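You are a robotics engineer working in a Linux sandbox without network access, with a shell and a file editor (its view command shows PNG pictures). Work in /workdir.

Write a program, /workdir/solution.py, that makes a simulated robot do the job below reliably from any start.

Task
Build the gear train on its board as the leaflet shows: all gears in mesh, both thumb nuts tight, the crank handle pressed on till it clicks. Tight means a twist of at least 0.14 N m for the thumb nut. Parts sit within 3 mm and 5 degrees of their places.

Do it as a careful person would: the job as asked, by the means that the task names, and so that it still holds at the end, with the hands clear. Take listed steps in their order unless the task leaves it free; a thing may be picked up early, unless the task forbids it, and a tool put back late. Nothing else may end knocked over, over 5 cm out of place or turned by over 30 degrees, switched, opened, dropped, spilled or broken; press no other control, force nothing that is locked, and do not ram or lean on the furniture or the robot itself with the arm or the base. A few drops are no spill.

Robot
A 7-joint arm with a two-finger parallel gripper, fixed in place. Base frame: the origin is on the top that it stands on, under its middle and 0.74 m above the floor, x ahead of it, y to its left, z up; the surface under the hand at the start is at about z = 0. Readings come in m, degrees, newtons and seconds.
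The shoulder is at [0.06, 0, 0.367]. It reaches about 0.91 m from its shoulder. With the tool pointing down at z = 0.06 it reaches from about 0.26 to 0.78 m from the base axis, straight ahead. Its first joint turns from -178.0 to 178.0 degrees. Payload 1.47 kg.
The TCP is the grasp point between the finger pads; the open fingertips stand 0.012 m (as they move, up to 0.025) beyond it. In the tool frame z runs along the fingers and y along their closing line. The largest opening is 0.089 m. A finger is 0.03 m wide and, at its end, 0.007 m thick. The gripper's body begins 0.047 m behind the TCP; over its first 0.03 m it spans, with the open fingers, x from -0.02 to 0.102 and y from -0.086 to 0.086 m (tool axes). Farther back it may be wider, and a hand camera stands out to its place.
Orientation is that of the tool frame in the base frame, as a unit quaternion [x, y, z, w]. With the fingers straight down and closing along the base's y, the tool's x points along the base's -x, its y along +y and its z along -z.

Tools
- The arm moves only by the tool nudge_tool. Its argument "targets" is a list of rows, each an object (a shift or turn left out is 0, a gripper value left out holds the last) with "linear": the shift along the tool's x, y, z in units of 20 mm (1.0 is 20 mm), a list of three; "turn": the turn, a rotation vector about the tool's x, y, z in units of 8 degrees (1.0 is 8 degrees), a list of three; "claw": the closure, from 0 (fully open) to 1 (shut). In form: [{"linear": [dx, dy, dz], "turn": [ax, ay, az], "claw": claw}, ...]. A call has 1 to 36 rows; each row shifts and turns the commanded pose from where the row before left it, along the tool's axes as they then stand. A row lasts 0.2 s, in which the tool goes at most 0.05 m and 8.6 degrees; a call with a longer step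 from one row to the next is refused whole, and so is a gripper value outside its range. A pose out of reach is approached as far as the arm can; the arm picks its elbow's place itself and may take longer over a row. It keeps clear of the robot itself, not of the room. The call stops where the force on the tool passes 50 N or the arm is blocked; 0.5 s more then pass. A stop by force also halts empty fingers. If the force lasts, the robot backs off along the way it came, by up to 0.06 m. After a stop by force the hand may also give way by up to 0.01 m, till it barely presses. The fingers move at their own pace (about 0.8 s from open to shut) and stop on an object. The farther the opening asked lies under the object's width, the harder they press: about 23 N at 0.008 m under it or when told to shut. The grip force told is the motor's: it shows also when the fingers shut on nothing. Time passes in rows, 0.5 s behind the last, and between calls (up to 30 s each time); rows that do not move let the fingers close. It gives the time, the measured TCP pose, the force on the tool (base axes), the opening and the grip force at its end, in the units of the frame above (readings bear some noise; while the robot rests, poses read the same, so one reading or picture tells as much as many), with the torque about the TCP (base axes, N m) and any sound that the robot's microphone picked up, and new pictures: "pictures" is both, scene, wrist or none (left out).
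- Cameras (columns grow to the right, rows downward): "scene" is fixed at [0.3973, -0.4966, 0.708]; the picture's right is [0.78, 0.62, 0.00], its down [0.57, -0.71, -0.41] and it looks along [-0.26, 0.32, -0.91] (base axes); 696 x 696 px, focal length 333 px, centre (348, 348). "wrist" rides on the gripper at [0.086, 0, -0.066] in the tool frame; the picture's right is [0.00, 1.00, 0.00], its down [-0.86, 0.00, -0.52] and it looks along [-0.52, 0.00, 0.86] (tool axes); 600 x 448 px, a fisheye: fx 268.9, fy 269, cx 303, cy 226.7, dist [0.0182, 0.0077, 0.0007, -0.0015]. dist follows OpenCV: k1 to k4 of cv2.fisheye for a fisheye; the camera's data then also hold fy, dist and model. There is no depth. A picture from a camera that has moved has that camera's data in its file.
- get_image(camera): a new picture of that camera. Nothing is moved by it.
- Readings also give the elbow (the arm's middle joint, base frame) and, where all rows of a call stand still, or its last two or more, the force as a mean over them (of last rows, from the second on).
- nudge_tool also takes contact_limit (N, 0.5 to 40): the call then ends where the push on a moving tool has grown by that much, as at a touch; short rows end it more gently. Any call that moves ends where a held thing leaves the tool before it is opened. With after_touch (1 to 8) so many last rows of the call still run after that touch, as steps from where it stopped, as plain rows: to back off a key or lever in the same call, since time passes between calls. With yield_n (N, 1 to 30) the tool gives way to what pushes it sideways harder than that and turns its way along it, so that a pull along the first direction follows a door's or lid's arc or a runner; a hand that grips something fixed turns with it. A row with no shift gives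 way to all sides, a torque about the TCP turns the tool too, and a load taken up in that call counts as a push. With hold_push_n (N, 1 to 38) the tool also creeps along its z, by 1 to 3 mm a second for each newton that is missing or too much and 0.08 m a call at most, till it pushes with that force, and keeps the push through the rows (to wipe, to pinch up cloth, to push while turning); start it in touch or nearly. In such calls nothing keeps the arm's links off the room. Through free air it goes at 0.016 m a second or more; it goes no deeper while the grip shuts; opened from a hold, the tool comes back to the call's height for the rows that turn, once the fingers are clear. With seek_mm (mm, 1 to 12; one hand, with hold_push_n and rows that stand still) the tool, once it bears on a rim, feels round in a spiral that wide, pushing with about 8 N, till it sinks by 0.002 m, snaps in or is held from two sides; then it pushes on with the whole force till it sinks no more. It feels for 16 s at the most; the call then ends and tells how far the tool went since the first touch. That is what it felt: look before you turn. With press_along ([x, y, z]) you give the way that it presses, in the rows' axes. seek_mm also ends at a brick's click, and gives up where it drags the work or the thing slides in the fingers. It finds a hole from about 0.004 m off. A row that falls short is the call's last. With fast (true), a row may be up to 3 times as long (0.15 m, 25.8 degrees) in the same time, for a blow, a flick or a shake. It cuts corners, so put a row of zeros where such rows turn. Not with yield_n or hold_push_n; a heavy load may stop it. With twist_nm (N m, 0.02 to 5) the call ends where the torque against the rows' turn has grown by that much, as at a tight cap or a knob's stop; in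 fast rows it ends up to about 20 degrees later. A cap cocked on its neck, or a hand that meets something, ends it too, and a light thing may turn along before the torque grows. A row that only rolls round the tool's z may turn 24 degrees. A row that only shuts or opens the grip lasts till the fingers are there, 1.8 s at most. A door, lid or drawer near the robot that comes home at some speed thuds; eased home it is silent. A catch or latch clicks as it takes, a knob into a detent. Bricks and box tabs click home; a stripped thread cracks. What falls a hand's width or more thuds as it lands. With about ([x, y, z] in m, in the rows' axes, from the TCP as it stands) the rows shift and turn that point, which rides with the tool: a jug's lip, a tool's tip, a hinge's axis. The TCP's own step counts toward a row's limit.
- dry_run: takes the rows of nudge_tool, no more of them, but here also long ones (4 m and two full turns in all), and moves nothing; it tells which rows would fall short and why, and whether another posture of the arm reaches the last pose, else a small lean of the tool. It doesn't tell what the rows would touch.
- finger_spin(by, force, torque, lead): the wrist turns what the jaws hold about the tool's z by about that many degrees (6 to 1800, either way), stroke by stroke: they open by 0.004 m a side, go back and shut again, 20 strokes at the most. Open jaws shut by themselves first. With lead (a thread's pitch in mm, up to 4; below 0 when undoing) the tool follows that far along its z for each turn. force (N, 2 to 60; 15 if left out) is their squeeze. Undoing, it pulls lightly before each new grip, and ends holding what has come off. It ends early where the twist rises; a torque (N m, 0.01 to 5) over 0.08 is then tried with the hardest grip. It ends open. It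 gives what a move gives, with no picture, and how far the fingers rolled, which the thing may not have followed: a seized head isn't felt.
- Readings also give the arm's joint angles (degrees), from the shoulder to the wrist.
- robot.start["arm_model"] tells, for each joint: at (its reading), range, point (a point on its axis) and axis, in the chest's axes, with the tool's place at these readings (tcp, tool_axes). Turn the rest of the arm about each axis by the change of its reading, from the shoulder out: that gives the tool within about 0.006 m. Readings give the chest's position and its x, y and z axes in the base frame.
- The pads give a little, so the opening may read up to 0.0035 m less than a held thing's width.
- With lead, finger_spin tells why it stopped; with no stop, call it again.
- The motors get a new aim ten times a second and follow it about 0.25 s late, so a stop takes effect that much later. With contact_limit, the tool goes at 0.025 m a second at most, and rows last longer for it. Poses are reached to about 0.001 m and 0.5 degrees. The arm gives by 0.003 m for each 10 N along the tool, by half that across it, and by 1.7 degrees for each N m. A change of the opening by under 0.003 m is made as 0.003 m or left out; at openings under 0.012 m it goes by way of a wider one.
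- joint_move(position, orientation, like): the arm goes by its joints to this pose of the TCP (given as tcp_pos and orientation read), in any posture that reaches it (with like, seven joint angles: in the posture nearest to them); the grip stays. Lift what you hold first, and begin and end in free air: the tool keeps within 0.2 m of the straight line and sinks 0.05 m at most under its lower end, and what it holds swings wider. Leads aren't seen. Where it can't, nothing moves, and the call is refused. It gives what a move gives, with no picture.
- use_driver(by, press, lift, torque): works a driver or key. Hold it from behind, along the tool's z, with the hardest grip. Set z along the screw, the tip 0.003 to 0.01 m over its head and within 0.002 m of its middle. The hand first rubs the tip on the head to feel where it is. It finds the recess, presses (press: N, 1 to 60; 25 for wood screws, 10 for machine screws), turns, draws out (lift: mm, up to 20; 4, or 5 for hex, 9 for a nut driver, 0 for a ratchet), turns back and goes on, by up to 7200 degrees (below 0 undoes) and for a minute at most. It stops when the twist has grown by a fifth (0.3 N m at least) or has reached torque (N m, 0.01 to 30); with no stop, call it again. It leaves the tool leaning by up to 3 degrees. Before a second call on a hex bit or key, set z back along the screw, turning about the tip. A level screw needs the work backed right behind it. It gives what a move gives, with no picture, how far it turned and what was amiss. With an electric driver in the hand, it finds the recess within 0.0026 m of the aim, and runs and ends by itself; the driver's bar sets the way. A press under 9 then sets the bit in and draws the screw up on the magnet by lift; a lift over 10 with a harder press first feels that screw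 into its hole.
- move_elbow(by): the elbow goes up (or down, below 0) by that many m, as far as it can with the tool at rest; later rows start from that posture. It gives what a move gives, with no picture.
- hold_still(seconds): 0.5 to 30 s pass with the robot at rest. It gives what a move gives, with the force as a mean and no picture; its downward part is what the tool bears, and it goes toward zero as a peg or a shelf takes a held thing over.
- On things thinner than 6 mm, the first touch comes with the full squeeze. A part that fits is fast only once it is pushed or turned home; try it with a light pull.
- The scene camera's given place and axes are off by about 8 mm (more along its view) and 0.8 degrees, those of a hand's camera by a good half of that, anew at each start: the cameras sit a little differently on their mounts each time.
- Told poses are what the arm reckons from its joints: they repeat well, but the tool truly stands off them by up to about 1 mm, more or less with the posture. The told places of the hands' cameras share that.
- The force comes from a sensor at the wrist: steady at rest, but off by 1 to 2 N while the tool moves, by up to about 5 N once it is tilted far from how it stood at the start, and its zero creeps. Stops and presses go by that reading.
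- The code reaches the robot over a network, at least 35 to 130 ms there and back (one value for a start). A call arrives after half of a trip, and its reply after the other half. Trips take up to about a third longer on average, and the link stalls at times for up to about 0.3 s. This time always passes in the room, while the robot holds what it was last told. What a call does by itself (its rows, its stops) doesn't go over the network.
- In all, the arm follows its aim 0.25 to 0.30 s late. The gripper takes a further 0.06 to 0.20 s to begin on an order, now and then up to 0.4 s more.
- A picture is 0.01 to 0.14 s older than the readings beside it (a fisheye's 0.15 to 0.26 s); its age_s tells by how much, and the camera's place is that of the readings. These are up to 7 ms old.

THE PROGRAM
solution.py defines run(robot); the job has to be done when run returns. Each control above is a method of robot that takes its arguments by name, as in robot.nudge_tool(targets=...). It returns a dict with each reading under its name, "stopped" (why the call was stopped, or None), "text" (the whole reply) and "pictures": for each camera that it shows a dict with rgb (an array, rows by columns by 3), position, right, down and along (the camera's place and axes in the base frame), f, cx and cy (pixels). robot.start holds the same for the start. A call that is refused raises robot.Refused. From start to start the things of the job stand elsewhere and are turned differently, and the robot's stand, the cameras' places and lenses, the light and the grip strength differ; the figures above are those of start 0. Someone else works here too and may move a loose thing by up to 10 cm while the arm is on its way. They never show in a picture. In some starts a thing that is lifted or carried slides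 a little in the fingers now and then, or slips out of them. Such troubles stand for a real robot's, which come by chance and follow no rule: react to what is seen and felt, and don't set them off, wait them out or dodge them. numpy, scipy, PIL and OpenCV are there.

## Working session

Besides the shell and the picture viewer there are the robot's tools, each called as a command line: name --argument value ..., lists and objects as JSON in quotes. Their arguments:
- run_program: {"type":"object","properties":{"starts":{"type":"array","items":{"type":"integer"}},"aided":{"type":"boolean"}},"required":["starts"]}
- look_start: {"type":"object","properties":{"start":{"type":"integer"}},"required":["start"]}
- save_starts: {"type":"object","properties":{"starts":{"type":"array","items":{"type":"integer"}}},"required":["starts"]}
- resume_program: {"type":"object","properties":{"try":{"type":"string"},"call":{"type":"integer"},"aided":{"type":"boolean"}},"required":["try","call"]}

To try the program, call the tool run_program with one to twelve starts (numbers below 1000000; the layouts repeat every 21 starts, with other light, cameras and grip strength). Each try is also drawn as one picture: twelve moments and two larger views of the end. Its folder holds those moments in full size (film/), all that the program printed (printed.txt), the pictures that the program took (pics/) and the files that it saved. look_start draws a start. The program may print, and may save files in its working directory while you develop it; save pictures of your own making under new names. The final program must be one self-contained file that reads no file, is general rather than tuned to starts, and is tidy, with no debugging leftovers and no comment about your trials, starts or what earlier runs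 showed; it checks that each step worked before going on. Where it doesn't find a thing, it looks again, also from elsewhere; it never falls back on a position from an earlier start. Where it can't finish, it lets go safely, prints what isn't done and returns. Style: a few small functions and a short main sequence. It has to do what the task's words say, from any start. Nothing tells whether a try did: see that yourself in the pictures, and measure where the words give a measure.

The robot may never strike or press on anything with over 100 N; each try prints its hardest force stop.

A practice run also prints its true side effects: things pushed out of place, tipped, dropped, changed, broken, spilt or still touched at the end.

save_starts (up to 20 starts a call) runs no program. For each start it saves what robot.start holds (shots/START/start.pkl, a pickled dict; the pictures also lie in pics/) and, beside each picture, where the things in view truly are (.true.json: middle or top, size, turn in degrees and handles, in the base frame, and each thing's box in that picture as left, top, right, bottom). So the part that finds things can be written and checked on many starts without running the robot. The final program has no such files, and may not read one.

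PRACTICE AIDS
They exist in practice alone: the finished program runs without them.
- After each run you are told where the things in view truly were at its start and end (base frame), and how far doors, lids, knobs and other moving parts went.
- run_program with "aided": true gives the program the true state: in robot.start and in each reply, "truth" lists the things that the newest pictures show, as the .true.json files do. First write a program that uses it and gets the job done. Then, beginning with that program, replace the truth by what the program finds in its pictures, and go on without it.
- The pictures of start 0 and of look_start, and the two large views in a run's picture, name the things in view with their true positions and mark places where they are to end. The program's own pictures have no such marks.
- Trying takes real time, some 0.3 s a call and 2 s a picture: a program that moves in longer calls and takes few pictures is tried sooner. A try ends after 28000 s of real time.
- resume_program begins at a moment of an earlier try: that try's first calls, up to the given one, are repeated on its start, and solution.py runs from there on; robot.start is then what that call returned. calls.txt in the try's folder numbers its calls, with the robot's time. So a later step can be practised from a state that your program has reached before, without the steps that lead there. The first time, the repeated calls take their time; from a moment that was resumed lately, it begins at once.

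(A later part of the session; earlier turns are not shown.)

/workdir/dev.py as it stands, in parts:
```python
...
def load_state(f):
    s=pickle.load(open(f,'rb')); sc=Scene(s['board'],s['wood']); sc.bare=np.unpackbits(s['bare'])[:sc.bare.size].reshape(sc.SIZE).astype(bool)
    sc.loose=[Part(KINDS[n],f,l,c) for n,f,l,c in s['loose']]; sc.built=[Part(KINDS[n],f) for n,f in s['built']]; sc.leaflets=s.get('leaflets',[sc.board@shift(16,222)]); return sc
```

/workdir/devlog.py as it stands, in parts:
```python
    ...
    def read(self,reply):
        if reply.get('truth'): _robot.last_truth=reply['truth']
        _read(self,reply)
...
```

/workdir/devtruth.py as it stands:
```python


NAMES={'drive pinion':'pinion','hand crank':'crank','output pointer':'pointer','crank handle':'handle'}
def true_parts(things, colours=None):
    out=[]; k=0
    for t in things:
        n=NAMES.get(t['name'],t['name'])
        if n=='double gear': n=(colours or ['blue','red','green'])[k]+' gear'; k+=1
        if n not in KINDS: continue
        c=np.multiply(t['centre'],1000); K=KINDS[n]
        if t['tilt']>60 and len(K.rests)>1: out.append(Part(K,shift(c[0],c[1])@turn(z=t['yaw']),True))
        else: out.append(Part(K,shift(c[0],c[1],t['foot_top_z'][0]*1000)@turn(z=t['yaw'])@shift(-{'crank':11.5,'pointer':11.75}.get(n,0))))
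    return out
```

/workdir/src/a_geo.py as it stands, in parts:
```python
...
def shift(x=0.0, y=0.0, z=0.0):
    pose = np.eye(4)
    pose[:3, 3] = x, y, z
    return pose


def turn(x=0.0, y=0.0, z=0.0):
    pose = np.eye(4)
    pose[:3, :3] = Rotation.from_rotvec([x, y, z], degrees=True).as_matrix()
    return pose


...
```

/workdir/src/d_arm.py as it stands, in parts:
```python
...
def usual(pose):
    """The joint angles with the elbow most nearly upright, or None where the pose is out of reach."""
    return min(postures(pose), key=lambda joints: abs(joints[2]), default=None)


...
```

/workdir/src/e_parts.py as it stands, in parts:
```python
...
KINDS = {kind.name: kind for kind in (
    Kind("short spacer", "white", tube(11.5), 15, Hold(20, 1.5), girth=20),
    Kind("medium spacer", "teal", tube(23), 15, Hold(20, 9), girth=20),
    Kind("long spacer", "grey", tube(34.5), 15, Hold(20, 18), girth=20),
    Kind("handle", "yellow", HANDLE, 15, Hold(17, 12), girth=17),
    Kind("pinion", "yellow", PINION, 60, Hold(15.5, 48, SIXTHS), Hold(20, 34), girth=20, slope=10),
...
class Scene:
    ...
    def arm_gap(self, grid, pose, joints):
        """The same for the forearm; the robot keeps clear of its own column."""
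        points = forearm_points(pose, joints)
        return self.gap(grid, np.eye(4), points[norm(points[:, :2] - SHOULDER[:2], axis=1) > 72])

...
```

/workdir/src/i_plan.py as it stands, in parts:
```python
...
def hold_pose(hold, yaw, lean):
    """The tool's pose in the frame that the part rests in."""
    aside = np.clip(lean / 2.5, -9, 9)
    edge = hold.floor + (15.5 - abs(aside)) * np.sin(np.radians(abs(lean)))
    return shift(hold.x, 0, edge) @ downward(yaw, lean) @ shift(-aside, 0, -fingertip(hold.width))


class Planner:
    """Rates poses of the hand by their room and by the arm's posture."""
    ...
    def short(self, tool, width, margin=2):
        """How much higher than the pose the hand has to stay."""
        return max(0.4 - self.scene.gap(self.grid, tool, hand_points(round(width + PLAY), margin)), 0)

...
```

```bash
cd /workdir && cat src/j_hand.py src/k_build.py
```

```text
# ---------------------------------------------------------------- handling parts

class Held:
    """A part between the fingers; inside is its pose in the tool's frame."""

    def __init__(self, kind, inside, width):
        self.kind, self.inside, self.width = kind, inside, width

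    def check(self, arm):
        if abs(arm.opening + 1 - self.width) > 3.5:
            raise Trouble(f"the {self.kind.name} is not in the fingers")

    def carry(self, arm, scene, goal, height, down_to=None):
        """Takes the part to that height over a goal."""
        tool = goal @ inv(self.inside)
        then = [] if down_to is None else between(shift(z=height) @ tool, shift(z=down_to) @ tool)
        travel(arm, scene, shift(z=height) @ tool, None, apply(self.inside, self.kind.shape.rims[::3, :3]), then)
        self.check(arm)

    def measure(self, view):
        """Finds how the part sits in the fingers now; it may have swung between the pads."""
        pads = view.tool @ shift(np.clip(self.inside[0, 3], -6, 6), 0, fingertip(self.width) - 6)
        tail, results = inv(pads) @ view.tool @ self.inside, []
        for swing in (0, -8, 8, -16, 16, -25, 25):
            spread = [1.5, 0.4, 1, 0.5, 4, 2] if swing else [0.7, 0.4, 0.4, 0.5, 0.5, 2]
            share, base = refine(view, self.kind.shape, pads @ turn(y=swing), tail, spread, (10, 7, 5, 3, 2, 1.5)[2 * (swing == 0):])
            results.append((share - 0.1 * (swing != 0), base, refine.swell))
        share, base, swell = best(results)
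        change = inv(self.inside) @ inv(view.tool) @ base @ tail  # DEV
        print('    in hand', np.array([r[0] for r in results]), (inv(view.tool) @ base @ tail - self.inside)[:3, 3], rotvec(inv(pads) @ base), 'swell %.2f' % swell, dev_truth(view, self.kind, base @ tail))  # DEV
        keep(view, 'held', (self.kind.name, view.tool @ self.inside, base @ tail))  # DEV
        if share > 0.25:
            self.inside = inv(view.tool) @ base @ tail


def pick(arm, scene, part, grasp):
    height = max(part.middle[2] * 2 - grasp.tool[2, 3] + 32, 15)
    above = shift(z=height) @ grasp.tool
    travel(arm, scene, above, grasp.width + PLAY, then=between(above, grasp.tool))
    arm.settle(above)
    if not arm.rise(-height, 2.5, contact_limit=8) and arm.pose[2, 3] > grasp.tool[2, 3] + 2:
        say(arm, '    pick stopped')  # DEV
        raise Trouble(f"something is in the way of the {part.kind.name}")
    arm.grip(0)
    say(arm, '    gripped')  # DEV
    inside = inv(arm.pose) @ part.pose
    inside[1, 3] = grasp.inside[1, 3]
    arm.held = Held(part.kind, inside, grasp.width)
    arm.held.check(arm)
    scene.loose = [other for other in scene.loose if norm(other.middle - part.middle) > 15]
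    arm.rise(12, 6)


def lower(arm, height, step=1.0):
    """Brings the held part's foot down to a height; gives what is left after a touch."""
    if (arm.pose @ arm.held.inside)[2, 3] > height:
        arm.rise(height - (arm.pose @ arm.held.inside)[2, 3], step, contact_limit=5 + step)
    left = (arm.pose @ arm.held.inside)[2, 3] - height
    say(arm, '    lowered to %.1f, left %.1f' % (height, left))  # DEV
    arm.held.check(arm)
    return left


def release(arm):
    arm.grip(arm.held.width + PLAY)
    arm.held = None
    arm.rise(25, 8)


def set_down(arm, scene, frames, lying=False):
    """Puts the held part on the table at the handiest of the frames."""
    held, planner = arm.held, Planner(scene)
    rest = held.kind.rests[lying].pose
    for height in (30, 15):
        cost, goal = planner.goal([frame @ rest for frame in frames], held.inside, held.width, 40, 20)
        if cost == np.inf:
            raise Trouble(f"the {held.kind.name} cannot be set down there")
        held.carry(arm, scene, goal, height, 0)
        if height == 30:
            held.measure(arm.look())
    lower(arm, goal[2, 3] + planner.short(goal @ inv(held.inside), held.width) - 0.3, 1.5)
    release(arm)
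    scene.loose.append(Part(held.kind, goal @ inv(rest), lying, 0.9))


def let_go(arm, scene):
    """Frees the hand after a mishap; what it still holds is stood on the table."""
    if arm.held and arm.opening > 3:
        arm.held.width = arm.opening + 1
        for goals in itertools.islice(free_spots(scene, arm.held.kind, arm.pose[:3, 3]), 5):
            with contextlib.suppress(Trouble):
                return set_down(arm, scene, goals)
        lower(arm, 0)
        release(arm)
    arm.held = None


def restand(arm, scene, part):
    """Stands a part upright on a free spot; if it lies badly for that, it is laid there the right way first."""
    planner, holds = Planner(scene), part.rest.holds
    spots = list(itertools.islice(free_spots(scene, part.kind, part.middle), 3))
    drop = 3 if part.kind.shape.top > 20 else 18
    for frames in spots:
        grasp = planner.grasp(part, holds[:2] if part.lying else holds, frames, 40, drop)
        if grasp:
            pick(arm, scene, part, grasp)
            return set_down(arm, scene, frames)
    for frames in spots * part.lying:
        handy = [frame for frame in frames[::2]
                 if planner.grasp(Part(part.kind, frame, True), holds[:2], frames, 40, drop, (-60, 30))]
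        grasp = handy and planner.grasp(part, holds, [frame @ part.rest.pose for frame in handy], 40, 3)
        if grasp:
            pick(arm, scene, part, grasp)
            return set_down(arm, scene, handy, True)
    raise Trouble(f"the {part.kind.name} cannot be grasped where it is")


# ---------------------------------------------------------------- building

# A part goes onto a shaft with its foot at a height, turned to about yaw, so that it suits its mate.
Step = collections.namedtuple("Step", "name shaft foot yaw mate", defaults=(0.0, None))
STEPS = (Step("short spacer", 2, 21), Step("medium spacer", 3, 21), Step("long spacer", 4, 21),
         Step("pinion", 0, 21), Step("blue gear", 1, 21, 42, "pinion"), Step("red gear", 2, 32.5, 37, "blue gear"),
         Step("green gear", 3, 44, 39, "red gear"), Step("output gear", 4, 55.5, 2, "green gear"),
         Step("medium spacer", 1, 43), Step("short spacer", 2, 54.5), Step("bridge bar", 2, 66),
         Step("thumb nut", 1, 76.5), Step("thumb nut", 3, 76.5),
         Step("crank", 0, 68, 180, "pinion"), Step("handle", 0, 78, 0, "crank"),
         Step("pointer", 4, 67.5, 0, "output gear"))


def built(scene, name):
    return next(part for part in scene.built if part.kind.name == name)


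def seats(scene, step):
    """The poses that the part may end in, and how far above them it starts to go on."""
    yaw, seat, top = step.yaw, scene.shaft(step.shaft, step.foot), SHAFT_TOPS[step.shaft]
    if step.mate:
        mate = built(scene, step.mate)
        turned = heading(inv(scene.board) @ mate.pose)
        if step.name == "handle":
            seat, top = seat @ turn(z=turned) @ shift(28), 90
        elif step.name.endswith("gear"):
            yaw += wrap(6 - 0.4 * turned - yaw, 12)
        else:
            yaw, top = yaw + wrap(turned - yaw, 60), 79.5
    top = max(SHAFT_TOPS) if step.name == "bridge bar" else top
    return [seat @ turn(z=yaw + more) for more in range(0, 360, KINDS[step.name].rests[0].period)], top - step.foot


def inspect(arm, scene, part):
    """Looks at a part on the board; gives how well it was seen, and the part as it was seen."""
    results = [(0, part)]
    for side in (90, -90, 0):
        view = view_of(arm, scene, part.middle, 170, heading(scene.board) + side, 5)
        if view:
            view.pose = inv(board_in(view, scene)) @ view.pose
            trials = [Part(part.kind, shift(z=lift) @ part.frame) for lift in (0, 5, 10)]
            results += [(measure(view, trial, 0.3, 1.5), trial) for trial in trials]
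            results = [result for result in results if result[1].frame[2, 3] > part.frame[2, 3] - 2.5]
            share, found = best(results)
            print('  inspected', part.kind.name, 'share %.2f' % share, (inv(part.frame) @ found.frame)[:3, 3], 'yaw %.1f' % heading(inv(scene.board) @ found.frame), dev_truth(view, part.kind, found.pose))  # DEV
            keep(view, 'seat', found)  # DEV
            if share > 0.45:
                break
    return best(results)


def align(arm, scene, step, goals, depth):
    """Brings the held part just over its shaft by the picture; gives its seat and how low the hand can take it."""
    held, planner, moved = arm.held, Planner(scene), np.inf
    for _ in range(4):
        cost, goal = planner.goal(goals, held.inside, held.width, depth + 12, max(depth - 8, 0))
        tool = goal @ inv(held.inside)
        if cost == np.inf or (step.name == "thumb nut" and tilt(tool) < 176):
            break
        short = planner.short(tool, held.width)
        if moved < 3:
            arm.settle(shift(z=depth + 2) @ offset @ tool)
            return goal, short
        held.carry(arm, scene, goal, depth + 12, short)
        view, before = arm.look(), held.inside
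        held.check(arm)
        held.measure(view)
        offset, moved = board_in(view, scene), max(norm(rotvec(inv(before) @ held.inside)) / 2, norm((before - held.inside)[:3, 3]))
    raise Trouble(f"the {step.name} has slid in the fingers")


def feel(arm, push):
    """Feels round for the hole and pushes the held part down as far as it goes."""
    down = (inv(arm.pose)[:3, :3] @ [0, 0, -1]).tolist()
    arm.follow([arm.goal] * 3, hold_push_n=push, seek_mm=3, press_along=down)
    say(arm, '    felt')  # DEV
    arm.goal = arm.pose


def enter(arm, scene, step):
    """Starts the held part onto its shaft; gives its seat and how low the hand can take it."""
    goals, depth = seats(scene, step)
    way = 2.5 if step.name == "thumb nut" else min(depth - 3, 8)
    for attempt in range(3):
        goal, short = align(arm, scene, step, goals, depth)
        height = goal[2, 3] + depth - way
        left = lower(arm, height)
        if left > 1.5 and attempt:
            feel(arm, 4)
            left = (arm.pose @ arm.held.inside)[2, 3] - height
        if left < 1.5:
            return goal, goal[2, 3] + short
        arm.rise(8, 3)
    raise Trouble(f"the {step.name} does not go onto its shaft")


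def slide_down(arm, step, height):
    """Takes the held part down its shaft, turning it to and fro where it catches; tells whether it got there."""
    lower(arm, height + (12 if step.name.endswith(("gear", "bar")) else 4), 2.5)
    for twist in (3, -6, 9, -12, 6):
        if lower(arm, height) < 1.5:
            return True
        if step.name in ("handle", "bridge bar"):
            break
        axis = shift(*(arm.pose @ arm.held.inside)[:3, 3])
        arm.move(axis @ turn(z=twist) @ inv(axis) @ arm.goal)
    return False


def tighten(arm):
    """Spins the held nut down its thread until it is tight."""
    for _ in range(6):
        arm.read(arm.robot.finger_spin(by=1800, lead=1.25, torque=0.2))
        say(arm, '    spun')  # DEV
        arm.goal = arm.pose
        if "twist" in arm.reply["text"]:
            return True
    raise Trouble("the thumb nut does not get tight")


def press(arm, scene, seat):
    """Presses the handle home with the shut fingertips."""
    planner, top = Planner(scene), Hold(0, HANDLE.top - 2)
    tool = min((seat @ hold_pose(top, yaw, lean) for lean in range(-20, 25, 10) for yaw in top.yaws),
               key=lambda tool: planner.cost(tool, 0, 20) + 180 - tilt(tool))
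    travel(arm, scene, shift(z=20) @ tool, 0, then=[tool])
    arm.settle(shift(z=15) @ tool)
    arm.rise(-25, 1.0, contact_limit=30)
    say(arm, '    pressed')  # DEV
    clicked = "click" in arm.reply["text"]
    arm.rise(20, 5)
    return clicked


def straight_grasp(scene, step, part):
    """A grasp with which the part can go straight to its place, or None."""
    goals, depth = seats(scene, step)
    leans = [0] if step.name == "thumb nut" else [lean for lean in LEANS if abs(lean) <= 35]
    return Planner(scene).grasp(part, part.rest.holds[:1], goals, depth + 12, max(depth - 9, 0), leans)


def fetch(arm, scene, step):
    """Picks up the step's part so that it can be put on; one that lies badly is stood up elsewhere first."""
    for _ in range(4):
        part = locate(arm, scene, KINDS[step.name])
        if part.lying and step.name == "handle":
            orient(arm, scene, part)
        grasp = not part.lying and straight_grasp(scene, step, part)
        if grasp:
            return pick(arm, scene, part, grasp)
        restand(arm, scene, part)
    raise Trouble(f"the {step.name} cannot be held the right way")


def install(arm, scene, step):
    """Does one step of the leaflet and checks it; a part that sits too high is taken up and put on again."""
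    if step.mate and not step.name.endswith("gear"):
        mate = built(scene, step.mate)
        mate.frame = mate.frame @ turn(z=heading(inv(mate.frame) @ inspect(arm, scene, mate)[1].frame))
    fetch(arm, scene, step)
    for _ in range(3):
        seat, height = enter(arm, scene, step)
        felt = tighten(arm) if step.name == "thumb nut" else slide_down(arm, step, height)
        release(arm)
        part = Part(KINDS[step.name], seat)
        scene.built.append(part)
        if step.name == "handle":
            felt = press(arm, scene, seat)
        share, found = inspect(arm, scene, part)
        if (share > 0.45 and found.frame[2, 3] < seat[2, 3] + 2.5) or (felt and share <= 0.45):
            part.frame = seat @ turn(z=heading(inv(seat) @ found.frame))
            return
        scene.built.remove(part)
        grasp = share > 0.45 and straight_grasp(scene, step, found)
        if not grasp:
            break
        pick(arm, scene, found, grasp)
    raise Trouble(f"the {step.name} is not in its place")


def run(robot):
    dev_start(robot)  # DEV
    arm = Arm(robot)
    board, views = find_board(arm)
    scene = Scene(board, wood_tint(board, views))
    for view in views:
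        observe(scene, view)
    survey(arm, scene)
    find_leaflet(scene)
    for step in STEPS:
        for attempt in range(5):
            print('STEP', step.name, step.shaft, attempt, 't', arm.reply['time_s']); dev_state(arm, scene)  # DEV
            try:
                install(arm, scene, step)
                break
            except Trouble as trouble:
                print('TROUBLE', trouble); say(arm, '   ')  # DEV
                let_go(arm, scene)
        else:
            print("Not done:", step.name)
            break
    travel(arm, scene, scene.home())
    dev_end(arm, scene)  # DEV
```

```bash
cd /workdir && cat src/c_cam.py src/g_find.py
```

```text
# ---------------------------------------------------------------- pictures

CAMERA = np.array([86.0, 0.0, -66.0])


def fingertip(opening):
    """How far the fingertips stand beyond the TCP."""
    return np.sqrt(55.0 ** 2 - (opening / 2 - 8.9) ** 2) - 30.0


def hand_boxes(opening):
    """Boxes (low corner, high corner) round the fingers and the gripper's body, in the tool frame."""
    half, tip = opening / 2, fingertip(opening)
    finger = [((-15.5, half, tip - 22), (15.5, half + 7.5, tip)),
              ((-15.5, half, tip - 42), (15.5, half + 13, tip - 17)),
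              ((-17, half + 3, tip - 58), (17, half + 30, tip - 40)),
              ((-17, 8, -65), (17, half + 45, tip - 50))]
    other = [((a[0], -b[1], a[2]), (b[0], -a[1], b[2])) for a, b in finger]
    return np.array(finger + other + [((-26, -45, -75), (26, 45, -47)), ((-38, -60, -150), (38, 60, -75))])


class View:
    """A picture with the pose of its camera; mount corrects the told pose."""

    def __init__(self, picture, mount=np.zeros(6), tool=None, opening=0.0):
        self.lens, self.tool, self.opening = picture, tool, opening
        self.rgb = cv2.GaussianBlur(picture["rgb"].astype(np.float32), (0, 0), 0.7)
        self.told = shift(*np.multiply(picture["position"], 1000))
        axes = np.column_stack([picture[k] for k in ("right", "down", "along")])
        self.told[:3, :3] = Rotation.from_matrix(axes).as_matrix()
        self.pose = self.told @ motion(mount)

    def project(self, points, pose=None):
        lens = self.lens
        x, y, z = np.moveaxis(apply(inv(self.pose if pose is None else pose), points), -1, 0)
        if lens.get("model") == "fisheye":
            r = np.hypot(x, y) + 1e-9
            t = np.arctan2(r, z)
            scale = t * np.polyval([*lens["dist"][::-1], 1], np.minimum(t, 1.5) ** 2) / r
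        else:
            scale = 1 / np.maximum(z, 1e-3)
        return np.stack([lens["cx"] + lens["f"] * x * scale,
                         lens["cy"] + lens.get("fy", lens["f"]) * y * scale], -1)

    def sample(self, pixels):
        return cv2.remap(self.rgb, pixels.astype(np.float32), None, cv2.INTER_LINEAR)

    def shows(self, points, margin=0.5):
        """Which points lie in the picture and are not behind the hand."""
        uv = self.project(points)
        size = np.array(self.rgb.shape[1::-1])
        seen = ((uv > 4) & (uv < size - 5)).all(-1)
        if self.tool is None:
            return seen
        seen &= norm(uv - [self.lens["cx"], self.lens["cy"]], axis=-1) < 285
        eye = apply(inv(self.tool), self.pose[:3, 3])
        ray = apply(inv(self.tool), points) - eye + 1e-9
        for low, high in hand_boxes(self.opening):
            a, b = (low - margin - eye) / ray, (high + margin - eye) / ray
            enter, leave = np.minimum(a, b).max(-1), np.maximum(a, b).min(-1)
            seen &= (enter > leave) | (enter > 1) | (leave < 0)
        return seen

    def match(self, points, tangents, reach):
        """The nearest strong colour edge across each model edge: pixel, normal and weight."""
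        uv = self.project(points)
        normal = (self.project(points + 0.1 * tangents) - uv)[:, ::-1] * [-1, 1]
        normal /= norm(normal, axis=1)[:, None] + 1e-12
        offsets = np.arange(-reach - 1, reach + 1.01, 0.25)
        colours = self.sample(uv[:, None] + offsets[:, None] * normal[:, None])
        slope = norm(colours[:, 4:] - colours[:, :-4], axis=-1) / np.sqrt(colours.mean((1, 2)) + 10)[:, None]
        before, peak, after, offsets = slope[:, :-2], slope[:, 1:-1], slope[:, 2:], offsets[3:-3]
        score = peak * ((peak >= before) & (peak > after)) * np.exp(-0.7 * (offsets / reach) ** 2)
        best = np.arange(len(uv)), score.argmax(1)
        a, b, c = before[best], peak[best], after[best]
        found = offsets[best[1]] + np.clip(0.125 * (a - c) / (a - 2 * b + c - 1e-9), -0.2, 0.2)
        return uv + found[:, None] * normal, normal, np.clip(b - 0.35, 0, 1) * (score[best] > 0)


def fit(model, spread, reaches):
    """Fits model edges to the pictures.

    model(x) lists (view, camera pose, thing's pose, edges function); x has the prior 0 +- spread.
    Returns x and the share of the edges that was found."""
    spread = np.asarray(spread, float)
    x = np.zeros(len(spread))
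    for reach in reaches:
        found = []
        for view, camera, thing, edges in model(x):
            placed = view.pose @ inv(camera) @ thing
            points, tangents = edges(apply(inv(thing), camera[:3, 3]))
            seen = view.shows(apply(placed, points))
            points = np.vstack([points[seen], points[:1]])
            tangents = np.vstack([tangents[seen], tangents[:1]])
            found.append((points, *view.match(apply(placed, points), tangents @ placed[:3, :3].T, reach)))

        def misses(y):
            return np.concatenate([((view.project(apply(thing, points), camera) - uv) * normal).sum(1)
                                   for (view, camera, thing, _), (points, uv, normal, _) in zip(model(y), found)])

        strength, miss = np.concatenate([f[3] for f in found]), misses(x)
        slopes = np.column_stack([(misses(x + 0.01 * d) - miss) / 0.01 for d in np.diag(spread)])
        step = np.zeros(len(x))
        for _ in range(8):
            weight = strength / (1 + ((miss + slopes @ step) / (0.25 * reach)) ** 2)
            step = -np.linalg.solve(slopes.T * weight @ slopes + np.eye(len(x)),
                                    slopes.T @ (weight * miss) + x / np.maximum(spread, 1e-9))
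        x = x + step * spread
    return x, np.mean((np.abs(miss + slopes @ step) < 0.7) & (strength > 0.2))


def board_edges(eye):
    return MARKS[:, :3], MARKS[:, 3:6]




# ---------------------------------------------------------------- finding the board

def plan_view(view, frame, low, high, cell):
    """The picture laid onto the plane of frame: colours, what is seen, and the points."""
    x, y = np.meshgrid(np.arange(low[0], high[0], cell), np.arange(low[1], high[1], cell))
    points = apply(frame, np.dstack([x, y, 0 * x]))
    seen = view.shows(points[::3, ::3], 3) & (apply(inv(view.pose), points[::3, ::3])[..., 2] > 0)
    return view.sample(view.project(points)), np.kron(seen, np.ones((3, 3), bool))[:len(x), :len(x[0])], points


def spot_board(views):
    """Poses at which the pictures show a grey slab with wood around it; the best first."""
    layers = []
    for view in views:
        colours, seen, points = plan_view(view, shift(z=BOARD_TOP), (-50, -800), (850, 800), 5)
        warmth = np.log((colours[..., 0] + 3) / (colours[..., 2] + 3))
        wood = np.percentile(warmth[seen & (colours.sum(-1) > 120)], 88)
        layers.append([seen & (warmth < wood - 0.35), seen & (abs(warmth - wood) < 0.25), seen])
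    grey, wooden, count = np.sum(layers, 0, np.float32)
    grey, wooden = grey / count.clip(1), wooden / count.clip(1)
    x, y = np.meshgrid(*[np.arange(-42, 43) * 5.0] * 2)
    best, yaws = np.zeros_like(grey), np.zeros_like(grey)
    for yaw in range(-180, 0, 3):
        c, s = np.cos(np.radians(yaw)), np.sin(np.radians(yaw))
        beyond = np.maximum(abs(c * x + s * y) - 169, abs(c * y - s * x) - 60)
        rim, ring = np.float32((beyond < 0) & (beyond > -20)), np.float32((beyond > 0) & (beyond < 25))
        score = cv2.filter2D(grey, -1, rim / rim.sum()) * cv2.filter2D(wooden, -1, ring / ring.sum())
        yaws[score > best], best = yaw, np.maximum(best, score)
    best[(points[..., 0] < 80) | (norm(points[..., :2], axis=-1) > 700)] = 0
    while best.max() > 0.2:
        i = np.unravel_index(best.argmax(), best.shape)
        pose = shift(*points[i][:2]) @ turn(z=yaws[i])
        print('spot', best[i], pose[:2, 3], heading(pose))  # DEV
        yield pose if apply(inv(pose), SHOULDER)[1] < 0 else pose @ turn(z=180)
        best[norm(points - points[i], axis=-1) < 200] = 0


def look_round(arm, board):
    """Pictures from all sides of the place where the board is thought to be."""
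    scene, (distance, azimuth) = Scene(board), polar(board)
    views = []
    for roll, height, lean in ((-120, 190, 0), (-60, 230, 0), (0, 170, 0), (0, 230, -20), (60, 230, 0), (120, 190, 0)):
        spot = shift(SHOULDER[0]) @ turn(z=azimuth) @ shift(max(distance, 270 - 3 * lean), 0, height)
        with contextlib.suppress(Trouble):
            travel(arm, scene, spot @ downward(roll, lean), 89)
            views.append(arm.look())
    return views


def calibrate(views):
    """Fits the board's pose together with the camera's mount; None where the pictures do not show the board."""
    for guess in itertools.islice(spot_board(views), 2):
        x, share = fit(lambda x: [(v, v.told @ motion(x[:6]), guess @ motion(x[6:]), board_edges) for v in views],
                       [6, 6, 8, 0.7, 0.7, 0.7, 8, 8, 0, 0, 0, 2], [14, 12, 10, 8, 6, 4, 3, 2, 1.5, 1.5])
        print('calibrate', round(share, 2), x, (guess @ motion(x[6:]))[:2, 3], heading(guess @ motion(x[6:])))  # DEV
        if share > 0.65:
            return guess @ motion(x[6:]), x[:6]
    return None


def find_board(arm):
    """The board's pose and the pictures that it was found in."""
    for guess in itertools.islice(spot_board([View(arm.robot.start["pictures"]["scene"])]), 3):
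        views = look_round(arm, guess)
        found = calibrate(views) if len(views) > 2 else None
        if found:
            board, arm.mount = found
            for i, v in enumerate(views): v.pose = v.told @ motion(arm.mount); keep(v, f'cal{i}')  # DEV
            return board, [View(view.lens, arm.mount, view.tool, view.opening) for view in views]
    raise Trouble("the board was not found")
```

```bash
cd /workdir && cat src/h_detect.py; cat devlog.py dev.py
```

```text
# ---------------------------------------------------------------- finding the parts

# Colours as log(red / green), log(blue / green) and log brightness, all less those of the table's wood.
TINTS = {"yellow": (0, -1.05, 0.05), "orange": (0.75, -0.33, 0.3), "red": (0.92, 0, 0), "blue": (-0.45, 1.0, -0.1),
         "teal": (-0.87, 0.23, -0.2), "green": (-1.05, -0.2, -0.13),
         "white": (-0.15, 0.23, 0.18), "grey": (-0.13, 0.23, -0.25), "black": (-0.08, 0.13, -0.75)}
FAMILIES = {("wood",): (0, 0), ("white", "grey", "black"): (-0.13, 0.2), ("yellow",): (0, -0.7),
            ("red", "orange"): (0.6, -0.1), ("blue",): (-0.3, 0.8), ("teal", "green"): (-0.6, 0.03)}


def tint(colours):
    red, green, blue = np.moveaxis(np.log(colours + 8), -1, 0)
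    return np.stack([red - green, blue - green, np.maximum(np.maximum(red, green), blue)], -1)


def wood_tint(board, views):
    ring = apply(board, trace(oblong(0, 0, 400, 180), 4, 0)[:, :3])
    return np.median(np.vstack([tint(v.sample(v.project(ring)[None]))[0][v.shows(ring)] for v in views]), axis=0)


class Plan:
    """A picture laid onto the table, with each cell put into a family of colours."""
    CELL, REACH = 1.25, 260

    def __init__(self, scene, view):
        self.eye, self.low = view.pose[:3, 3], view.pose[:2, 3] + 100 * view.pose[:2, 2] - self.REACH
        colours, self.seen, self.points = plan_view(view, np.eye(4), self.low, self.low + 2 * self.REACH, self.CELL)
        self.tints = tint(colours) - np.float32(scene.wood)
        self.family = np.argmin([norm(self.tints[..., :2] - np.float32(hue), axis=-1) for hue in FAMILIES.values()], 0)
        wood = np.float32(self.seen & (self.family == 0))
        self.tints[..., 2] -= cv2.blur(self.tints[..., 2] * wood, (51, 51)) / (cv2.blur(wood, (51, 51)) + 1e-3)
        self.family[(self.family == 0) & (self.tints[..., 2] < -0.7)] = 1
        self.seen &= norm(self.points[..., :2] - self.eye[:2], axis=-1) < 1.4 * self.eye[2]
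        self.seen[[0, -1]] = self.seen[:, [0, -1]] = False

    def mask(self, shape, pose, grow=0):
        """The cells that a shape hides."""
        mask = np.zeros(self.seen.shape, np.uint8)
        for outline in shape.shadow(pose, self.eye):
            cv2.fillConvexPoly(mask, np.int32((outline - self.low) / self.CELL * 16), 1, shift=4)
        return cv2.dilate(mask, np.ones((2 * grow + 1,) * 2)) > 0

    def share(self, part, colour):
        """How much of a part's place is seen to have a colour."""
        shape = part.kind.shape
        rays = apply(part.pose, shape.middle + 0.8 * (shape.rims[:, :3] - shape.middle)) - self.eye
        cells = (self.eye[:2] - rays[:, :2] * self.eye[2] / rays[:, 2:].clip(max=-1) - self.low) / self.CELL
        family = np.float32(self.seen & (self.family == [colour in names for names in FAMILIES].index(True)))
        return cv2.remap(family, np.float32(cells)[None], None, cv2.INTER_NEAREST).mean()

    def blobs(self, family, known):
        """Outlines of the patches of a family of colours."""
        mask = cv2.morphologyEx(np.uint8(known & (self.family == family)), cv2.MORPH_CLOSE, np.ones((3, 3)))
        outlines = cv2.findContours(mask, cv2.RETR_CCOMP, cv2.CHAIN_APPROX_NONE)[0]
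        cv2.fillPoly(mask, [o for o in outlines if 0 < cv2.contourArea(o, True) * self.CELL ** 2 < 450], 1)
        mask = cv2.morphologyEx(mask, cv2.MORPH_OPEN, np.ones((3, 3)))
        outlines = cv2.findContours(mask, cv2.RETR_CCOMP, cv2.CHAIN_APPROX_NONE)[0]
        return [o for o in outlines if -12000 < cv2.contourArea(o, True) * self.CELL ** 2 < -150]

    def match(self, outline, known, part):
        """Slides a part to where its silhouette best covers a patch, and scores the overlap."""
        corner = outline.mean((0, 1)).round() - 80
        centre = self.low + (corner + 80) * self.CELL
        for _ in range(2):
            outlines = part.kind.shape.shadow(part.pose, self.eye)
            points = np.vstack(outlines)
            off = centre - (points.min(0) + points.max(0)) / 2
            part.frame = shift(*off * (1 - part.middle[2] / self.eye[2])) @ part.frame
        blob, stencil = np.zeros((160, 160), np.float32), np.zeros((132, 132), np.float32)
        cv2.fillPoly(blob, [np.int32(outline - corner)], 1)
        for points in outlines:
            cv2.fillConvexPoly(stencil, np.int32(((points + off - self.low) / self.CELL - corner - 14) * 16), 1, shift=4)
        window = cv2.warpAffine(known, np.c_[np.eye(2), -corner], (160, 160))
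        both, shown = (cv2.matchTemplate(image, stencil, cv2.TM_CCORR) for image in (blob * window, window))
        overlap = both / ((blob * window).sum() + (shown + stencil.sum()) / 2 - both + 1)
        y, x = np.unravel_index(overlap.argmax(), overlap.shape)
        part.frame = shift(*np.array([x - 14, y - 14]) * self.CELL * (1 - part.middle[2] / self.eye[2])) @ part.frame
        part.score = overlap.max()
        return part


def identify(scene, plan, known, outline, colours):
    """The part that best explains a patch."""
    blob = cv2.fillPoly(np.zeros(known.shape, np.uint8), [outline], 1)
    tints, area = plan.tints[blob > 0], blob.sum() * plan.CELL ** 2
    seen = np.r_[np.median(tints[:, :2], axis=0), np.percentile(tints[:, 2], 65)]
    spot = plan.points[blob > 0].mean(0)
    rim, ring = (cv2.dilate(blob, np.ones((size, size))) > blob for size in (5, 13))
    if (abs(apply(inv(scene.board), spot)[:2]) < SLAB.max(0)).all():
        spot[2] = BOARD_TOP
    elif (ring * known * (plan.family == 0)).sum() < 0.55 * (ring * known).sum():
        return None
    mixed = 1 - np.isin(plan.family[blob > 0], (0, list(FAMILIES).index(colours))).mean()
    flaw, parts = 0.7 * (1 - known[rim].mean()) + 1.5 * max(mixed - 0.22, 0), []
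    for kind in KINDS.values():
        miss = norm((seen - TINTS[kind.colour]) * [1, 1, 1 if "grey" in colours else 0.3])
        for lying, rest in enumerate(kind.rests if kind.colour in colours else ()):
            part = Part(kind, shift(*spot), lying)
            if 0.35 < area / plan.mask(kind.shape, part.pose).sum() / plan.CELL ** 2 < 2:
                for yaw in range(0, rest.period, 15 if rest.period > 60 else 60):
                    parts.append(plan.match(outline, known, Part(kind, shift(*spot) @ turn(z=yaw), lying)))
                    parts[-1].score -= flaw + 0.4 * max(miss - 0.15, 0) + 0.06 * (lying != (kind.name == "handle"))
                    parts[-1].seen = seen  # DEV
    return max(parts, key=lambda part: part.score, default=None)


def detect(scene, plan):
    """The loose parts that a picture shows."""
    known = plan.seen & ~plan.mask(PLATE, np.eye(4), 2)
    if len(scene.leaflets) == 1:
        known &= ~plan.mask(LEAFLET, scene.leaflets[0])
    for part in scene.built:
        known &= ~plan.mask(part.kind.shape, part.pose, 3)
    parts = []
    for family, colours in list(enumerate(FAMILIES))[1:]:
        here = np.float32(known & ~plan.mask(BOARD, scene.board, 2) if "grey" in colours else known)
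        parts += [identify(scene, plan, here, outline, colours) for outline in plan.blobs(family, here > 0)]
    return [part for part in parts if part and part.score > 0.5]


def observe(scene, view):
    """Brings the list of loose parts up to date with a picture."""
    plan = Plan(scene, view)
    scene.bare[scene.cells(plan.points[plan.seen & (plan.family == 0)])] = True
    found = detect(scene, plan)
    for part in found:
        part.score -= norm(part.middle - plan.eye) / 2000
    parts = found + [part for part in scene.loose if plan.share(part, "wood") < 0.6]
    scene.loose = []
    for part in sorted(parts, key=lambda part: -part.score):
        if all(norm(part.middle - other.middle) > other.kind.shape.width / 2 + 8
               or (part.kind is not other.kind and part.score > max(other.score - 0.1, 0.5)) for other in scene.loose):
            scene.loose.append(part)
    return found


def survey(arm, scene, kind=None):
    """Looks the table over, from where the hand is; with a kind, only till one of them is seen."""
    grid = scene.heights()
    spots = apply(scene.board, [(x, y, 0) for x in range(-570, 601, 90) for y in range(-300, 331, 90)])
    spots = spots[(grid[scene.cells(spots)] < 60) & (spots[:, 0] > -40) & (norm(spots - SHOULDER, axis=1) < 920)]
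    while len(spots) and not any(part.kind is kind and part.score > 0.45 for part in scene.loose):
        nearest = norm(spots - arm.pose[:3, 3], axis=1).argmin()
        aim = (spots[nearest] + spots[norm(spots - spots[nearest], axis=1) < 200].mean(0)) / 2
        view, spots = view_of(arm, scene, aim, 270), np.delete(spots, nearest, 0)
        if view:
            keep(view, 's')  # DEV
            observe(scene, view)
            around = spots[:, None] + np.insert(disc(55)[::6], 2, 0, axis=1)
            spots = spots[~(view.shows(around).all(1) & (norm(spots - view.pose[:3, 3], axis=1) < 330))]


def find_leaflet(scene):
    """Fits the leaflet's footprint to the place behind the board where no bare table was seen."""
    x, y = np.meshgrid(np.arange(-224, 225, 2.0), np.arange(-14, 160, 2.0))
    outside = np.float32(np.maximum(abs(x) - 210, -y) > 0)
    inside = np.float32(np.maximum(abs(x) - 210, -y) > -14) - outside
    x, y = np.meshgrid(np.arange(-334, 335, 2.0), np.arange(-114, 200, 2.0))
    results = []
    for frame in (scene.board @ shift(0, 222) @ turn(z=yaw) for yaw in range(-20, 21)):
        bare = np.float32(scene.bare[scene.cells(apply(frame, np.c_[x.ravel(), y.ravel(), 0 * x.ravel()]))])
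        score = cv2.matchTemplate(bare.reshape(x.shape), outside / outside.sum() - inside / inside.sum(), cv2.TM_CCORR)
        _, most, _, (column, row) = cv2.minMaxLoc(score)
        results.append((most, frame @ shift(2 * column - 110, 2 * row - 100)))
    score, pose = best(results)
    print('leaflet', score, (inv(scene.board) @ pose)[:2, 3], heading(inv(scene.board) @ pose))  # DEV
    if score > 0.4:
        scene.leaflets = [pose]


# ---------------------------------------------------------------- measuring

def refine(view, shape, base, tail, spread, reaches=(6, 4, 3, 2, 1.5)):
    """Moves base so that the shape at base @ tail fits the picture; gives the share that fits and the new base.

    Blur and chamfers change how large a thing looks, so the fit may swell the shape a little."""
    def model(x):
        swell = shift(*shape.middle) @ np.diag([1 + x[6]] * 3 + [1]) @ shift(*-shape.middle)
        return [(view, view.pose, base @ motion(x) @ tail @ swell, shape.edges)]

    x, share = fit(model, [*spread, 0.25 / shape.radius], reaches)
    refine.swell = x[6] * shape.radius  # DEV
    return share, base @ motion(x)


def best(results):
    return max(results, key=lambda result: result[0])


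def measure(view, part, slack, rise):
    """Fits a resting part to a picture; it may be off by slack sideways and by rise in height."""
    shape, tail, period = part.kind.shape, part.rest.pose, part.rest.period
    share, frame = refine(view, shape, part.frame, tail, [slack, slack, rise, 0, 0, 8 * (period > 60)])
    for yaws in [range(0, 60, 4)] * (period == 60) + [[0]]:
        share, frame = best(refine(view, shape, frame @ turn(z=yaw), tail, [0.5, 0.5, rise / 4, 0, 0, 3 * (period > 15)],
                                   [2, 1.5]) for yaw in yaws)
    part.frame = frame
    return share


def board_in(view, scene):
    """The small move that takes the board to where this picture shows it."""
    x, share = fit(lambda x: [(view, view.pose, scene.board @ motion(x), board_edges)], [1, 1, 0.5, 0, 0, 0.2], [4, 3, 2, 1.5])
    print('    board', round(share, 2), x[:3])  # DEV
    return scene.board @ motion(x) @ inv(scene.board) if share > 0.25 else np.eye(4)


def hole_shows(view, handle, height):
    """Whether the handle's end at that height has a dark middle."""
    rings = [np.insert(disc(radius), 2, height, axis=1) for radius in (0.5, 1.5, 2.5, 5.5)]
    light = view.sample(view.project(apply(handle.pose, rings)))[..., :2].mean(-1)
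    middle, rim = light[:3].min(), np.percentile(light[3], 30)
    print('    hole', height, middle / rim)  # DEV
    return middle < 0.8 * rim


def orient(arm, scene, handle):
    """Turns the frame of the lying handle so that its foot is the end with the hole."""
    for _ in range(2):
        view = view_of(arm, scene, handle.middle, 170, heading(handle.frame), 25)
        if view and measure(view, handle, 1, 0.5) > 0.3 and apply(inv(handle.frame), view.pose[:3, 3])[0] > 70:
            keep(view, 'hole', handle)  # DEV
            handle.frame = handle.frame @ turn(z=0 if hole_shows(view, handle, 0) else 180)
            return
        handle.frame = handle.frame @ turn(z=180)
    raise Trouble("the ends of the handle cannot be seen")


def locate(arm, scene, kind):
    """Finds a loose part of a kind and measures it from close by."""
    for attempt in range(10):
        if not any(part.kind is kind for part in scene.loose):
            survey(arm, scene, kind)
        guess = max((part for part in scene.loose if part.kind is kind), key=lambda part: part.score, default=None)
        if guess is None:
            break
        view = view_of(arm, scene, guess.middle, 170, polar(guess.frame)[1] + 110 * wrap(attempt, 3) if attempt else None)
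        for part in observe(scene, view) if view else ():
            if part.kind is kind and norm(part.middle - guess.middle) < 30:
                share = measure(view, part, 3, 0.2)
                print('  located', kind.name, part.lying, 'score %.2f share %.2f' % (part.score, share), part.middle, heading(part.frame))  # DEV
                keep(view, 'near', part)  # DEV
                if share > 0.35:
                    return part
        for part in scene.loose:
            part.score -= 0.15 * (part.kind is kind and norm(part.middle - guess.middle) < 30)
        scene.loose = [part for part in scene.loose if part.score > 0.25]
    raise Trouble(f"no {kind.name} was found")




# ---------------------------------------------------------------- DEV ONLY
import json as _json, time as _time
from PIL import Image as _Image
np.set_printoptions(precision=2, suppress=True, linewidth=200)
def say(arm, tag=''):
    r = arm.reply
    extra = [l for l in r['text'].split('\n') if l.split(':')[0] not in ('time_s','tcp_pos','orientation','wrist_force','wrist_torque','grip_width','finger_force','joint angles','elbow','chest position','chest axes') and not l.startswith('joints allow') and 'picture' not in l]
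    e = inv(arm.goal) @ arm.pose
    print(tag, 't', r['time_s'], 'p', arm.pose[:3, 3], 'e', e[:3, 3], rotvec(e).round(1), 'F', r['wrist_force'], 'T', r['wrist_torque'], 'w', round(arm.opening, 1), r['finger_force'], 'q', np.round(arm.joints).astype(int).tolist(), '|', ' / '.join(extra))
_N=[0]
def keep(view, tag, what=None):
    c = {k: (v.tolist() if hasattr(v, 'tolist') else v) for k, v in view.lens.items() if k != 'rgb'}
    _N[0]+=1; name='x_%03d_%s'%(_N[0],tag)
    _Image.fromarray(view.lens['rgb']).save(name+'.png')
    if view.tool is not None:
        c['tcp'] = (view.tool[:3, 3] / 1000).tolist(); c['quat'] = Rotation.from_matrix(view.tool[:3, :3]).as_quat().tolist(); c['grip'] = view.opening / 1000
    if isinstance(what, Part): what=(what.kind.name, what.pose)
    if what: c['what']=[what[0]]+[p.tolist() for p in what[1:]]
    c['pose'] = view.pose.tolist()
    _json.dump(c, open(name+'.json', 'w'))
    if what: print('      ->',name)
def dev_start(robot):
    import sys
    global _out,_robot
    class _R: last_truth=None
    _robot=_R(); _read=Arm.read
    def read(self,reply):
        if reply.get('truth'): _robot.last_truth=reply['truth']
        _read(self,reply)
    Arm.read=read
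    _out=sys.stdout; sys.stdout=open('log.txt','w',buffering=1)
def dev_state(arm, scene):
    import pickle
    _N[0]+=0
    pickle.dump(dict(t=arm.reply['time_s'],mount=arm.mount,board=scene.board,leaflets=scene.leaflets,wood=scene.wood,bare=np.packbits(scene.bare),loose=[(p.kind.name,p.frame,p.lying,p.score) for p in scene.loose],built=[(p.kind.name,p.frame) for p in scene.built]),open('state_%04d.pkl'%arm.reply['time_s'],'wb'))
def dev_end(arm, scene):
    import sys
    sys.stdout.flush(); sys.stdout=_out
    L=open('log.txt').read().split('\n')
    print('built',len(scene.built),'|',' | '.join(l[:70] for l in L if l.startswith(('TROUBLE','Not done')))[:600])
def dev_truth(view, kind, pose):
    T=_robot.last_truth
    if not T: return ''
    T=T['things'] if isinstance(T,dict) else T
    c=apply(pose,kind.shape.middle)
    t=min(T,key=lambda t:norm(np.multiply(t['centre'],1000)-c))
    return 'TRUE-fit %s tilt %s/%.0f'%((view.tool[:3,:3].T@(np.multiply(t['centre'],1000)-c)).round(1),t['tilt'],tilt(pose))
"""development helpers: loads the src files into this namespace"""
import glob, json, pickle, time, sys, os
for _f in sorted(glob.glob('/workdir/src/*.py')):
    exec(compile(open(_f).read(), _f, 'exec'))
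from PIL import Image, ImageDraw
np.set_printoptions(precision=2, suppress=True, linewidth=170)
def loadpic(path):
    d=json.load(open(path.replace('.png','.json')))
    d['rgb']=np.array(Image.open(path).convert('RGB'))
    return d
def loadview(path,mount=np.zeros(6)):
    d=loadpic(path)
    if 'tcp' in d:
        tool=shift(*np.multiply(d['tcp'],1000)); tool[:3,:3]=Rotation.from_quat(d['quat']).as_matrix(); g=d.get('grip',0.0888)*1000
    else: tool,g=None,0
    v=View(d,mount,tool,g); v.truth=d.get('truth'); return v
def overlay(view,items,centre=None,half=80,scale=4,label=''):
    """items: (shape,pose)"""
    if centre is None: centre=view.project(apply(items[0][1],items[0][0].middle))
    x0,y0=int(centre[0]-half),int(centre[1]-half)
    im=Image.fromarray(np.asarray(view.lens['rgb'])).crop((x0,y0,x0+2*half,y0+2*half)).resize((2*half*scale,2*half*scale),Image.BICUBIC)
    d=ImageDraw.Draw(im)
    for s,p in items:
        pts,_=s.edges(apply(inv(p),view.pose[:3,3])); w=apply(p,pts); w=w[view.shows(w)]
        for u,v in (view.project(w)-[x0,y0]+0.5)*scale: d.rectangle([u-.5,v-.5,u+.5,v+.5],fill='magenta')
    d.text((3,3),label,fill='white')
    return im
def tile(ims,out,cols=4):
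    w=max(i.width for i in ims);h=max(i.height for i in ims); im=Image.new('RGB',(w*cols,h*((len(ims)+cols-1)//cols)))
    for i,p in enumerate(ims): im.paste(p,(i%cols*w,i//cols*h))
    im.save(out)
exec(open('/workdir/devtruth.py').read())
RUNS=['009_start2','009_start14','012_start12','013_start18','013_start1','013_start6','013_start7','013_start15','013_start20']
def runviews(r,pat='x_[cs]*.png'):
    out=[]
    for p in sorted(glob.glob(f'/workdir/runs/{r}/{pat}')):
        v=loadview(p); d=json.load(open(p.replace('.png','.json')))
        if 'pose' in d: v.pose=np.array(d['pose'])
        v.name=os.path.basename(p)[2:-4]; out.append(v)
    return out
def starttruth(s):
    s=int(str(s).split('start')[-1])%21
    return true_parts(json.load(open(f'/workdir/shots/{s}/pics/000_scene.true.json'))['things'])
def load_state(f):
    s=pickle.load(open(f,'rb')); sc=Scene(s['board'],s['wood']); sc.bare=np.unpackbits(s['bare'])[:sc.bare.size].reshape(sc.SIZE).astype(bool)
    sc.loose=[Part(KINDS[n],f,l,c) for n,f,l,c in s['loose']]; sc.built=[Part(KINDS[n],f) for n,f in s['built']]; sc.leaflets=s.get('leaflets',[sc.board@shift(16,222)]); return sc
```

```bash
cd /workdir && ls runs/014_start2/state* | tail -3; cat > /tmp/t1.py <<'E'
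exec(open('/workdir/dev.py').read())
sc=load_state(sorted(glob.glob('/workdir/runs/014_start2/state*'))[-1])
print([(p.kind.name,p.middle,p.lying) for p in sc.loose])
sc.loose=[]
pl=Planner(sc); K=KINDS['handle']
hold=K.rests[1].holds[0]; print(K.rests[1].holds)
for r in (350,450,550):
  for lean in (-65,-60,-55,-50,-45,-40,30,35,40,45,50):
    row=[]
    for roll in range(-150,180,30):
        fr=shift(60)@turn(z=20)@shift(r)@turn(z=roll)
        tool=fr@hold_pose(hold,0,lean)
        s=pl.short(tool,hold.width)
        j=usual(tool)
        row.append('%4.0f/%s'%(s,'  - ' if j is None else '%4.0f'%sc.arm_gap(pl.grid,tool,j)))
    print(r,lean,' '.join(row))
E
python /tmp/t1.py
```

```text
runs/014_start2/state_1206.pkl
runs/014_start2/state_1226.pkl
runs/014_start2/state_1246.pkl
[('handle', array([ 423.67, -481.86,    8.5 ]), 1), ('pointer', array([ 433.95, -709.33,    4.8 ]), 0), ('bridge bar', array([98.91,  2.32,  4.8 ]), 0), ('blue gear', array([  300.33, -1009.29,    11.  ]), 0), ('pinion', array([ 304.59, -892.32,   13.2 ]), 1), ('bridge bar', array([  8.5 , -98.83,   4.8 ]), 0)]
[Hold(width=17, floor=1.5, yaws=(0, 180), x=-2.1500000000000004), Hold(width=17, floor=1.5, yaws=(0, 180), x=-10.15), Hold(width=17, floor=1.5, yaws=[0, -10, 10, 180, 170, 190], x=0.0), Hold(width=25.7, floor=1.5, yaws=[90, 80, 100, 270, 260, 280], x=0.0)]
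350 -65    1/ 138    1/ 138    1/ 138    1/   6   22/ -81  311/ -25    1/ -35    1/ -12   26/ 138  139/ 138 1911/ 138
350 -60    1/ 156    1/ 156    1/ 156    1/  29    1/ -59  281/ -12    1/ -13    1/  11    1/ 156   86/ 156 1887/ 156
350 -55    0/ 172    0/ 172    0/ 172    0/  51    0/ -39  251/  24    0/  62    0/  33    0/ 172   33/ 172 1857/ 172
350 -50    0/ 186    0/ 186    0/ 186    0/  73    0/ -18    0/  38    0/  83    0/  55    0/ 186    0/ 186 1819/ 186
350 -45    0/ 198    0/ 198    0/ 198    0/  94    0/  16    0/   8    0/ 101    0/  76    0/ 198    0/ 198    0/ 198
350 -40    0/ 209    0/ 209    0/ 209    0/ 114    0/  34    0/  58    0/ 119    0/ 112    0/ 209    0/ 209    0/ 209
350 30    0/ 152    0/ 223    0/ 222    0/ 223    0/ 224    0/ 225    0/ 224    0/ 223    0/ 222    0/ 223    0/ 152
350 35    0/ 136    0/ 218    0/ 217    0/ 217    0/ 218    0/ 219    0/ 218    0/ 217    0/ 217    0/ 218    0/  81
350 40    5/ 119    5/ 210    5/ 209    5/ 209    5/ 210    5/ 211    5/ 210    5/ 209    5/ 209    5/ 210    5/  34
350 45   15/ 101   15/ 200   15/ 199   15/ 199   15/ 200   15/ 201   15/ 200   15/ 199   15/ 199   15/ 200   15/  16
350 50   25/  82   25/ 188   25/ 187   25/ 187 1819/ 188   25/ 188   25/ 188   25/ 187   25/ 187   25/ 188   25/ -19
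450 -65 1935/  -     1/ 136    1/ 137    1/   4    1/   8    1/  40    1/   8    1/   3  175/  34 1950/-1848 1977/  - 
450 -60 1916/ 156    1/ 154    1/ 154    1/  27    1/  31    1/  48    1/  31    1/  13  144/ 117 1927/-1800 1960/-1844
450 -55 1890/ 172    0/ 170    0/ 170    0/  50    0/  53    0/  50    0/  53    0/  37  113/ 170 1910/ 170 1945/-1828
450 -50 1864/ 186    0/ 184    0/ 183    0/  73    0/  74    0/  72    0/  74    0/  59   35/ 183 1886/ 184 1922/-1798
450 -45 1829/ 198    0/ 196    0/ 195    0/  94    0/  95    0/  93    0/  95    0/  67    0/ 195 1862/ 196 1878/-1756
450 -40 1792/ 209    0/ 206    0/ 205    0/ 115    0/ 114    0/ 113    0/ 114    0/  91    0/ 205 1828/ 206 1845/ 209
450 30    0/ 150    0/ 218    0/ 218 1737/ 221 1767/ 224 1767/ 225    0/ 224    0/ 221    0/ 218    0/ 218    0/ 150
450 35    0/ 134    0/ 213    0/ 213 1783/ 215 1811/ 217 1811/ 219    0/ 217    0/ 215    0/ 213    0/ 213    0/ 134
450 40    5/ 115    5/ 206    5/ 205 1819/ 206 1845/ 209 1845/ 211 1792/ 209    5/ 206    5/ 205    5/ 206    5/ 115
450 45   15/  95   15/ 197   15/ 195 1853/ 196 1870/-1755 1870/ 201 1829/ 199   15/ 196   15/ 195   15/ 197   15/  95
450 50   25/  75   25/ 186   25/ 183 1879/ 184 1894/-1797 1901/-1796 1857/ 187   25/ 184   25/ 183   25/ 186   25/  75
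550 -65 2001/  -  1935/  -     1/ 130    1/ 137    1/   4    1/   4    1/   4   87/ 137 1986/-1824 2001/  -  2001/  - 
550 -60 1990/  -  1916/  -     1/ 148    1/  34    1/  27    1/  27    1/  27   57/-166 1972/ 148 1990/  -  1990/  - 
550 -55 1978/  -  1890/  -     0/ 164    0/ 168    0/  50    0/  50    0/  50   27/ 168 1962/ 164 1978/  -  1978/  - 
550 -50 1967/  -  1864/ 178    0/ 178    0/ 181    0/  72    0/  72    0/  72    0/ 181 1947/ 178 1967/-1822 1967/  - 
550 -45 1955/  -  1829/ 192    0/ 190    0/ 191    0/  93    0/  93    0/  93    0/ 191 1938/ 190 1955/-1808 1955/  - 
550 -40 1945/  -  1792/ 203    0/ 199    0/ 200    0/ 113    0/ 113    0/ 113    0/ 200 1922/ 199 1945/-1781 1945/  - 
550 30    0/ 157    0/ 210 1878/ 213 1985/ 218 1985/-1761 1985/-1759 1985/ 223    0/ 218    0/ 213    0/ 210    0/ 157
550 35    0/ 134    0/ 206 1896/ 207 1995/-1743 1995/-1784 1995/-1781 1995/-1738    0/ 211    0/ 207    0/ 206    0/ 134
550 40    5/ 115    5/ 200 1922/ 199 2005/-1781 2005/  -  2005/  -  2005/  -  1792/ 203    5/ 199    5/ 200    5/ 115
550 45   15/  95   15/ 191 1930/ 190 2015/-1808 2015/  -  2015/  -  2015/  -  1829/ 192   15/ 190   15/ 191   15/  95
550 50   25/  75   25/ 181 1947/ 178 2025/-1822 2025/  -  2025/  -  2025/  -  1857/ 178   25/ 178   25/ 181   25/  75
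```

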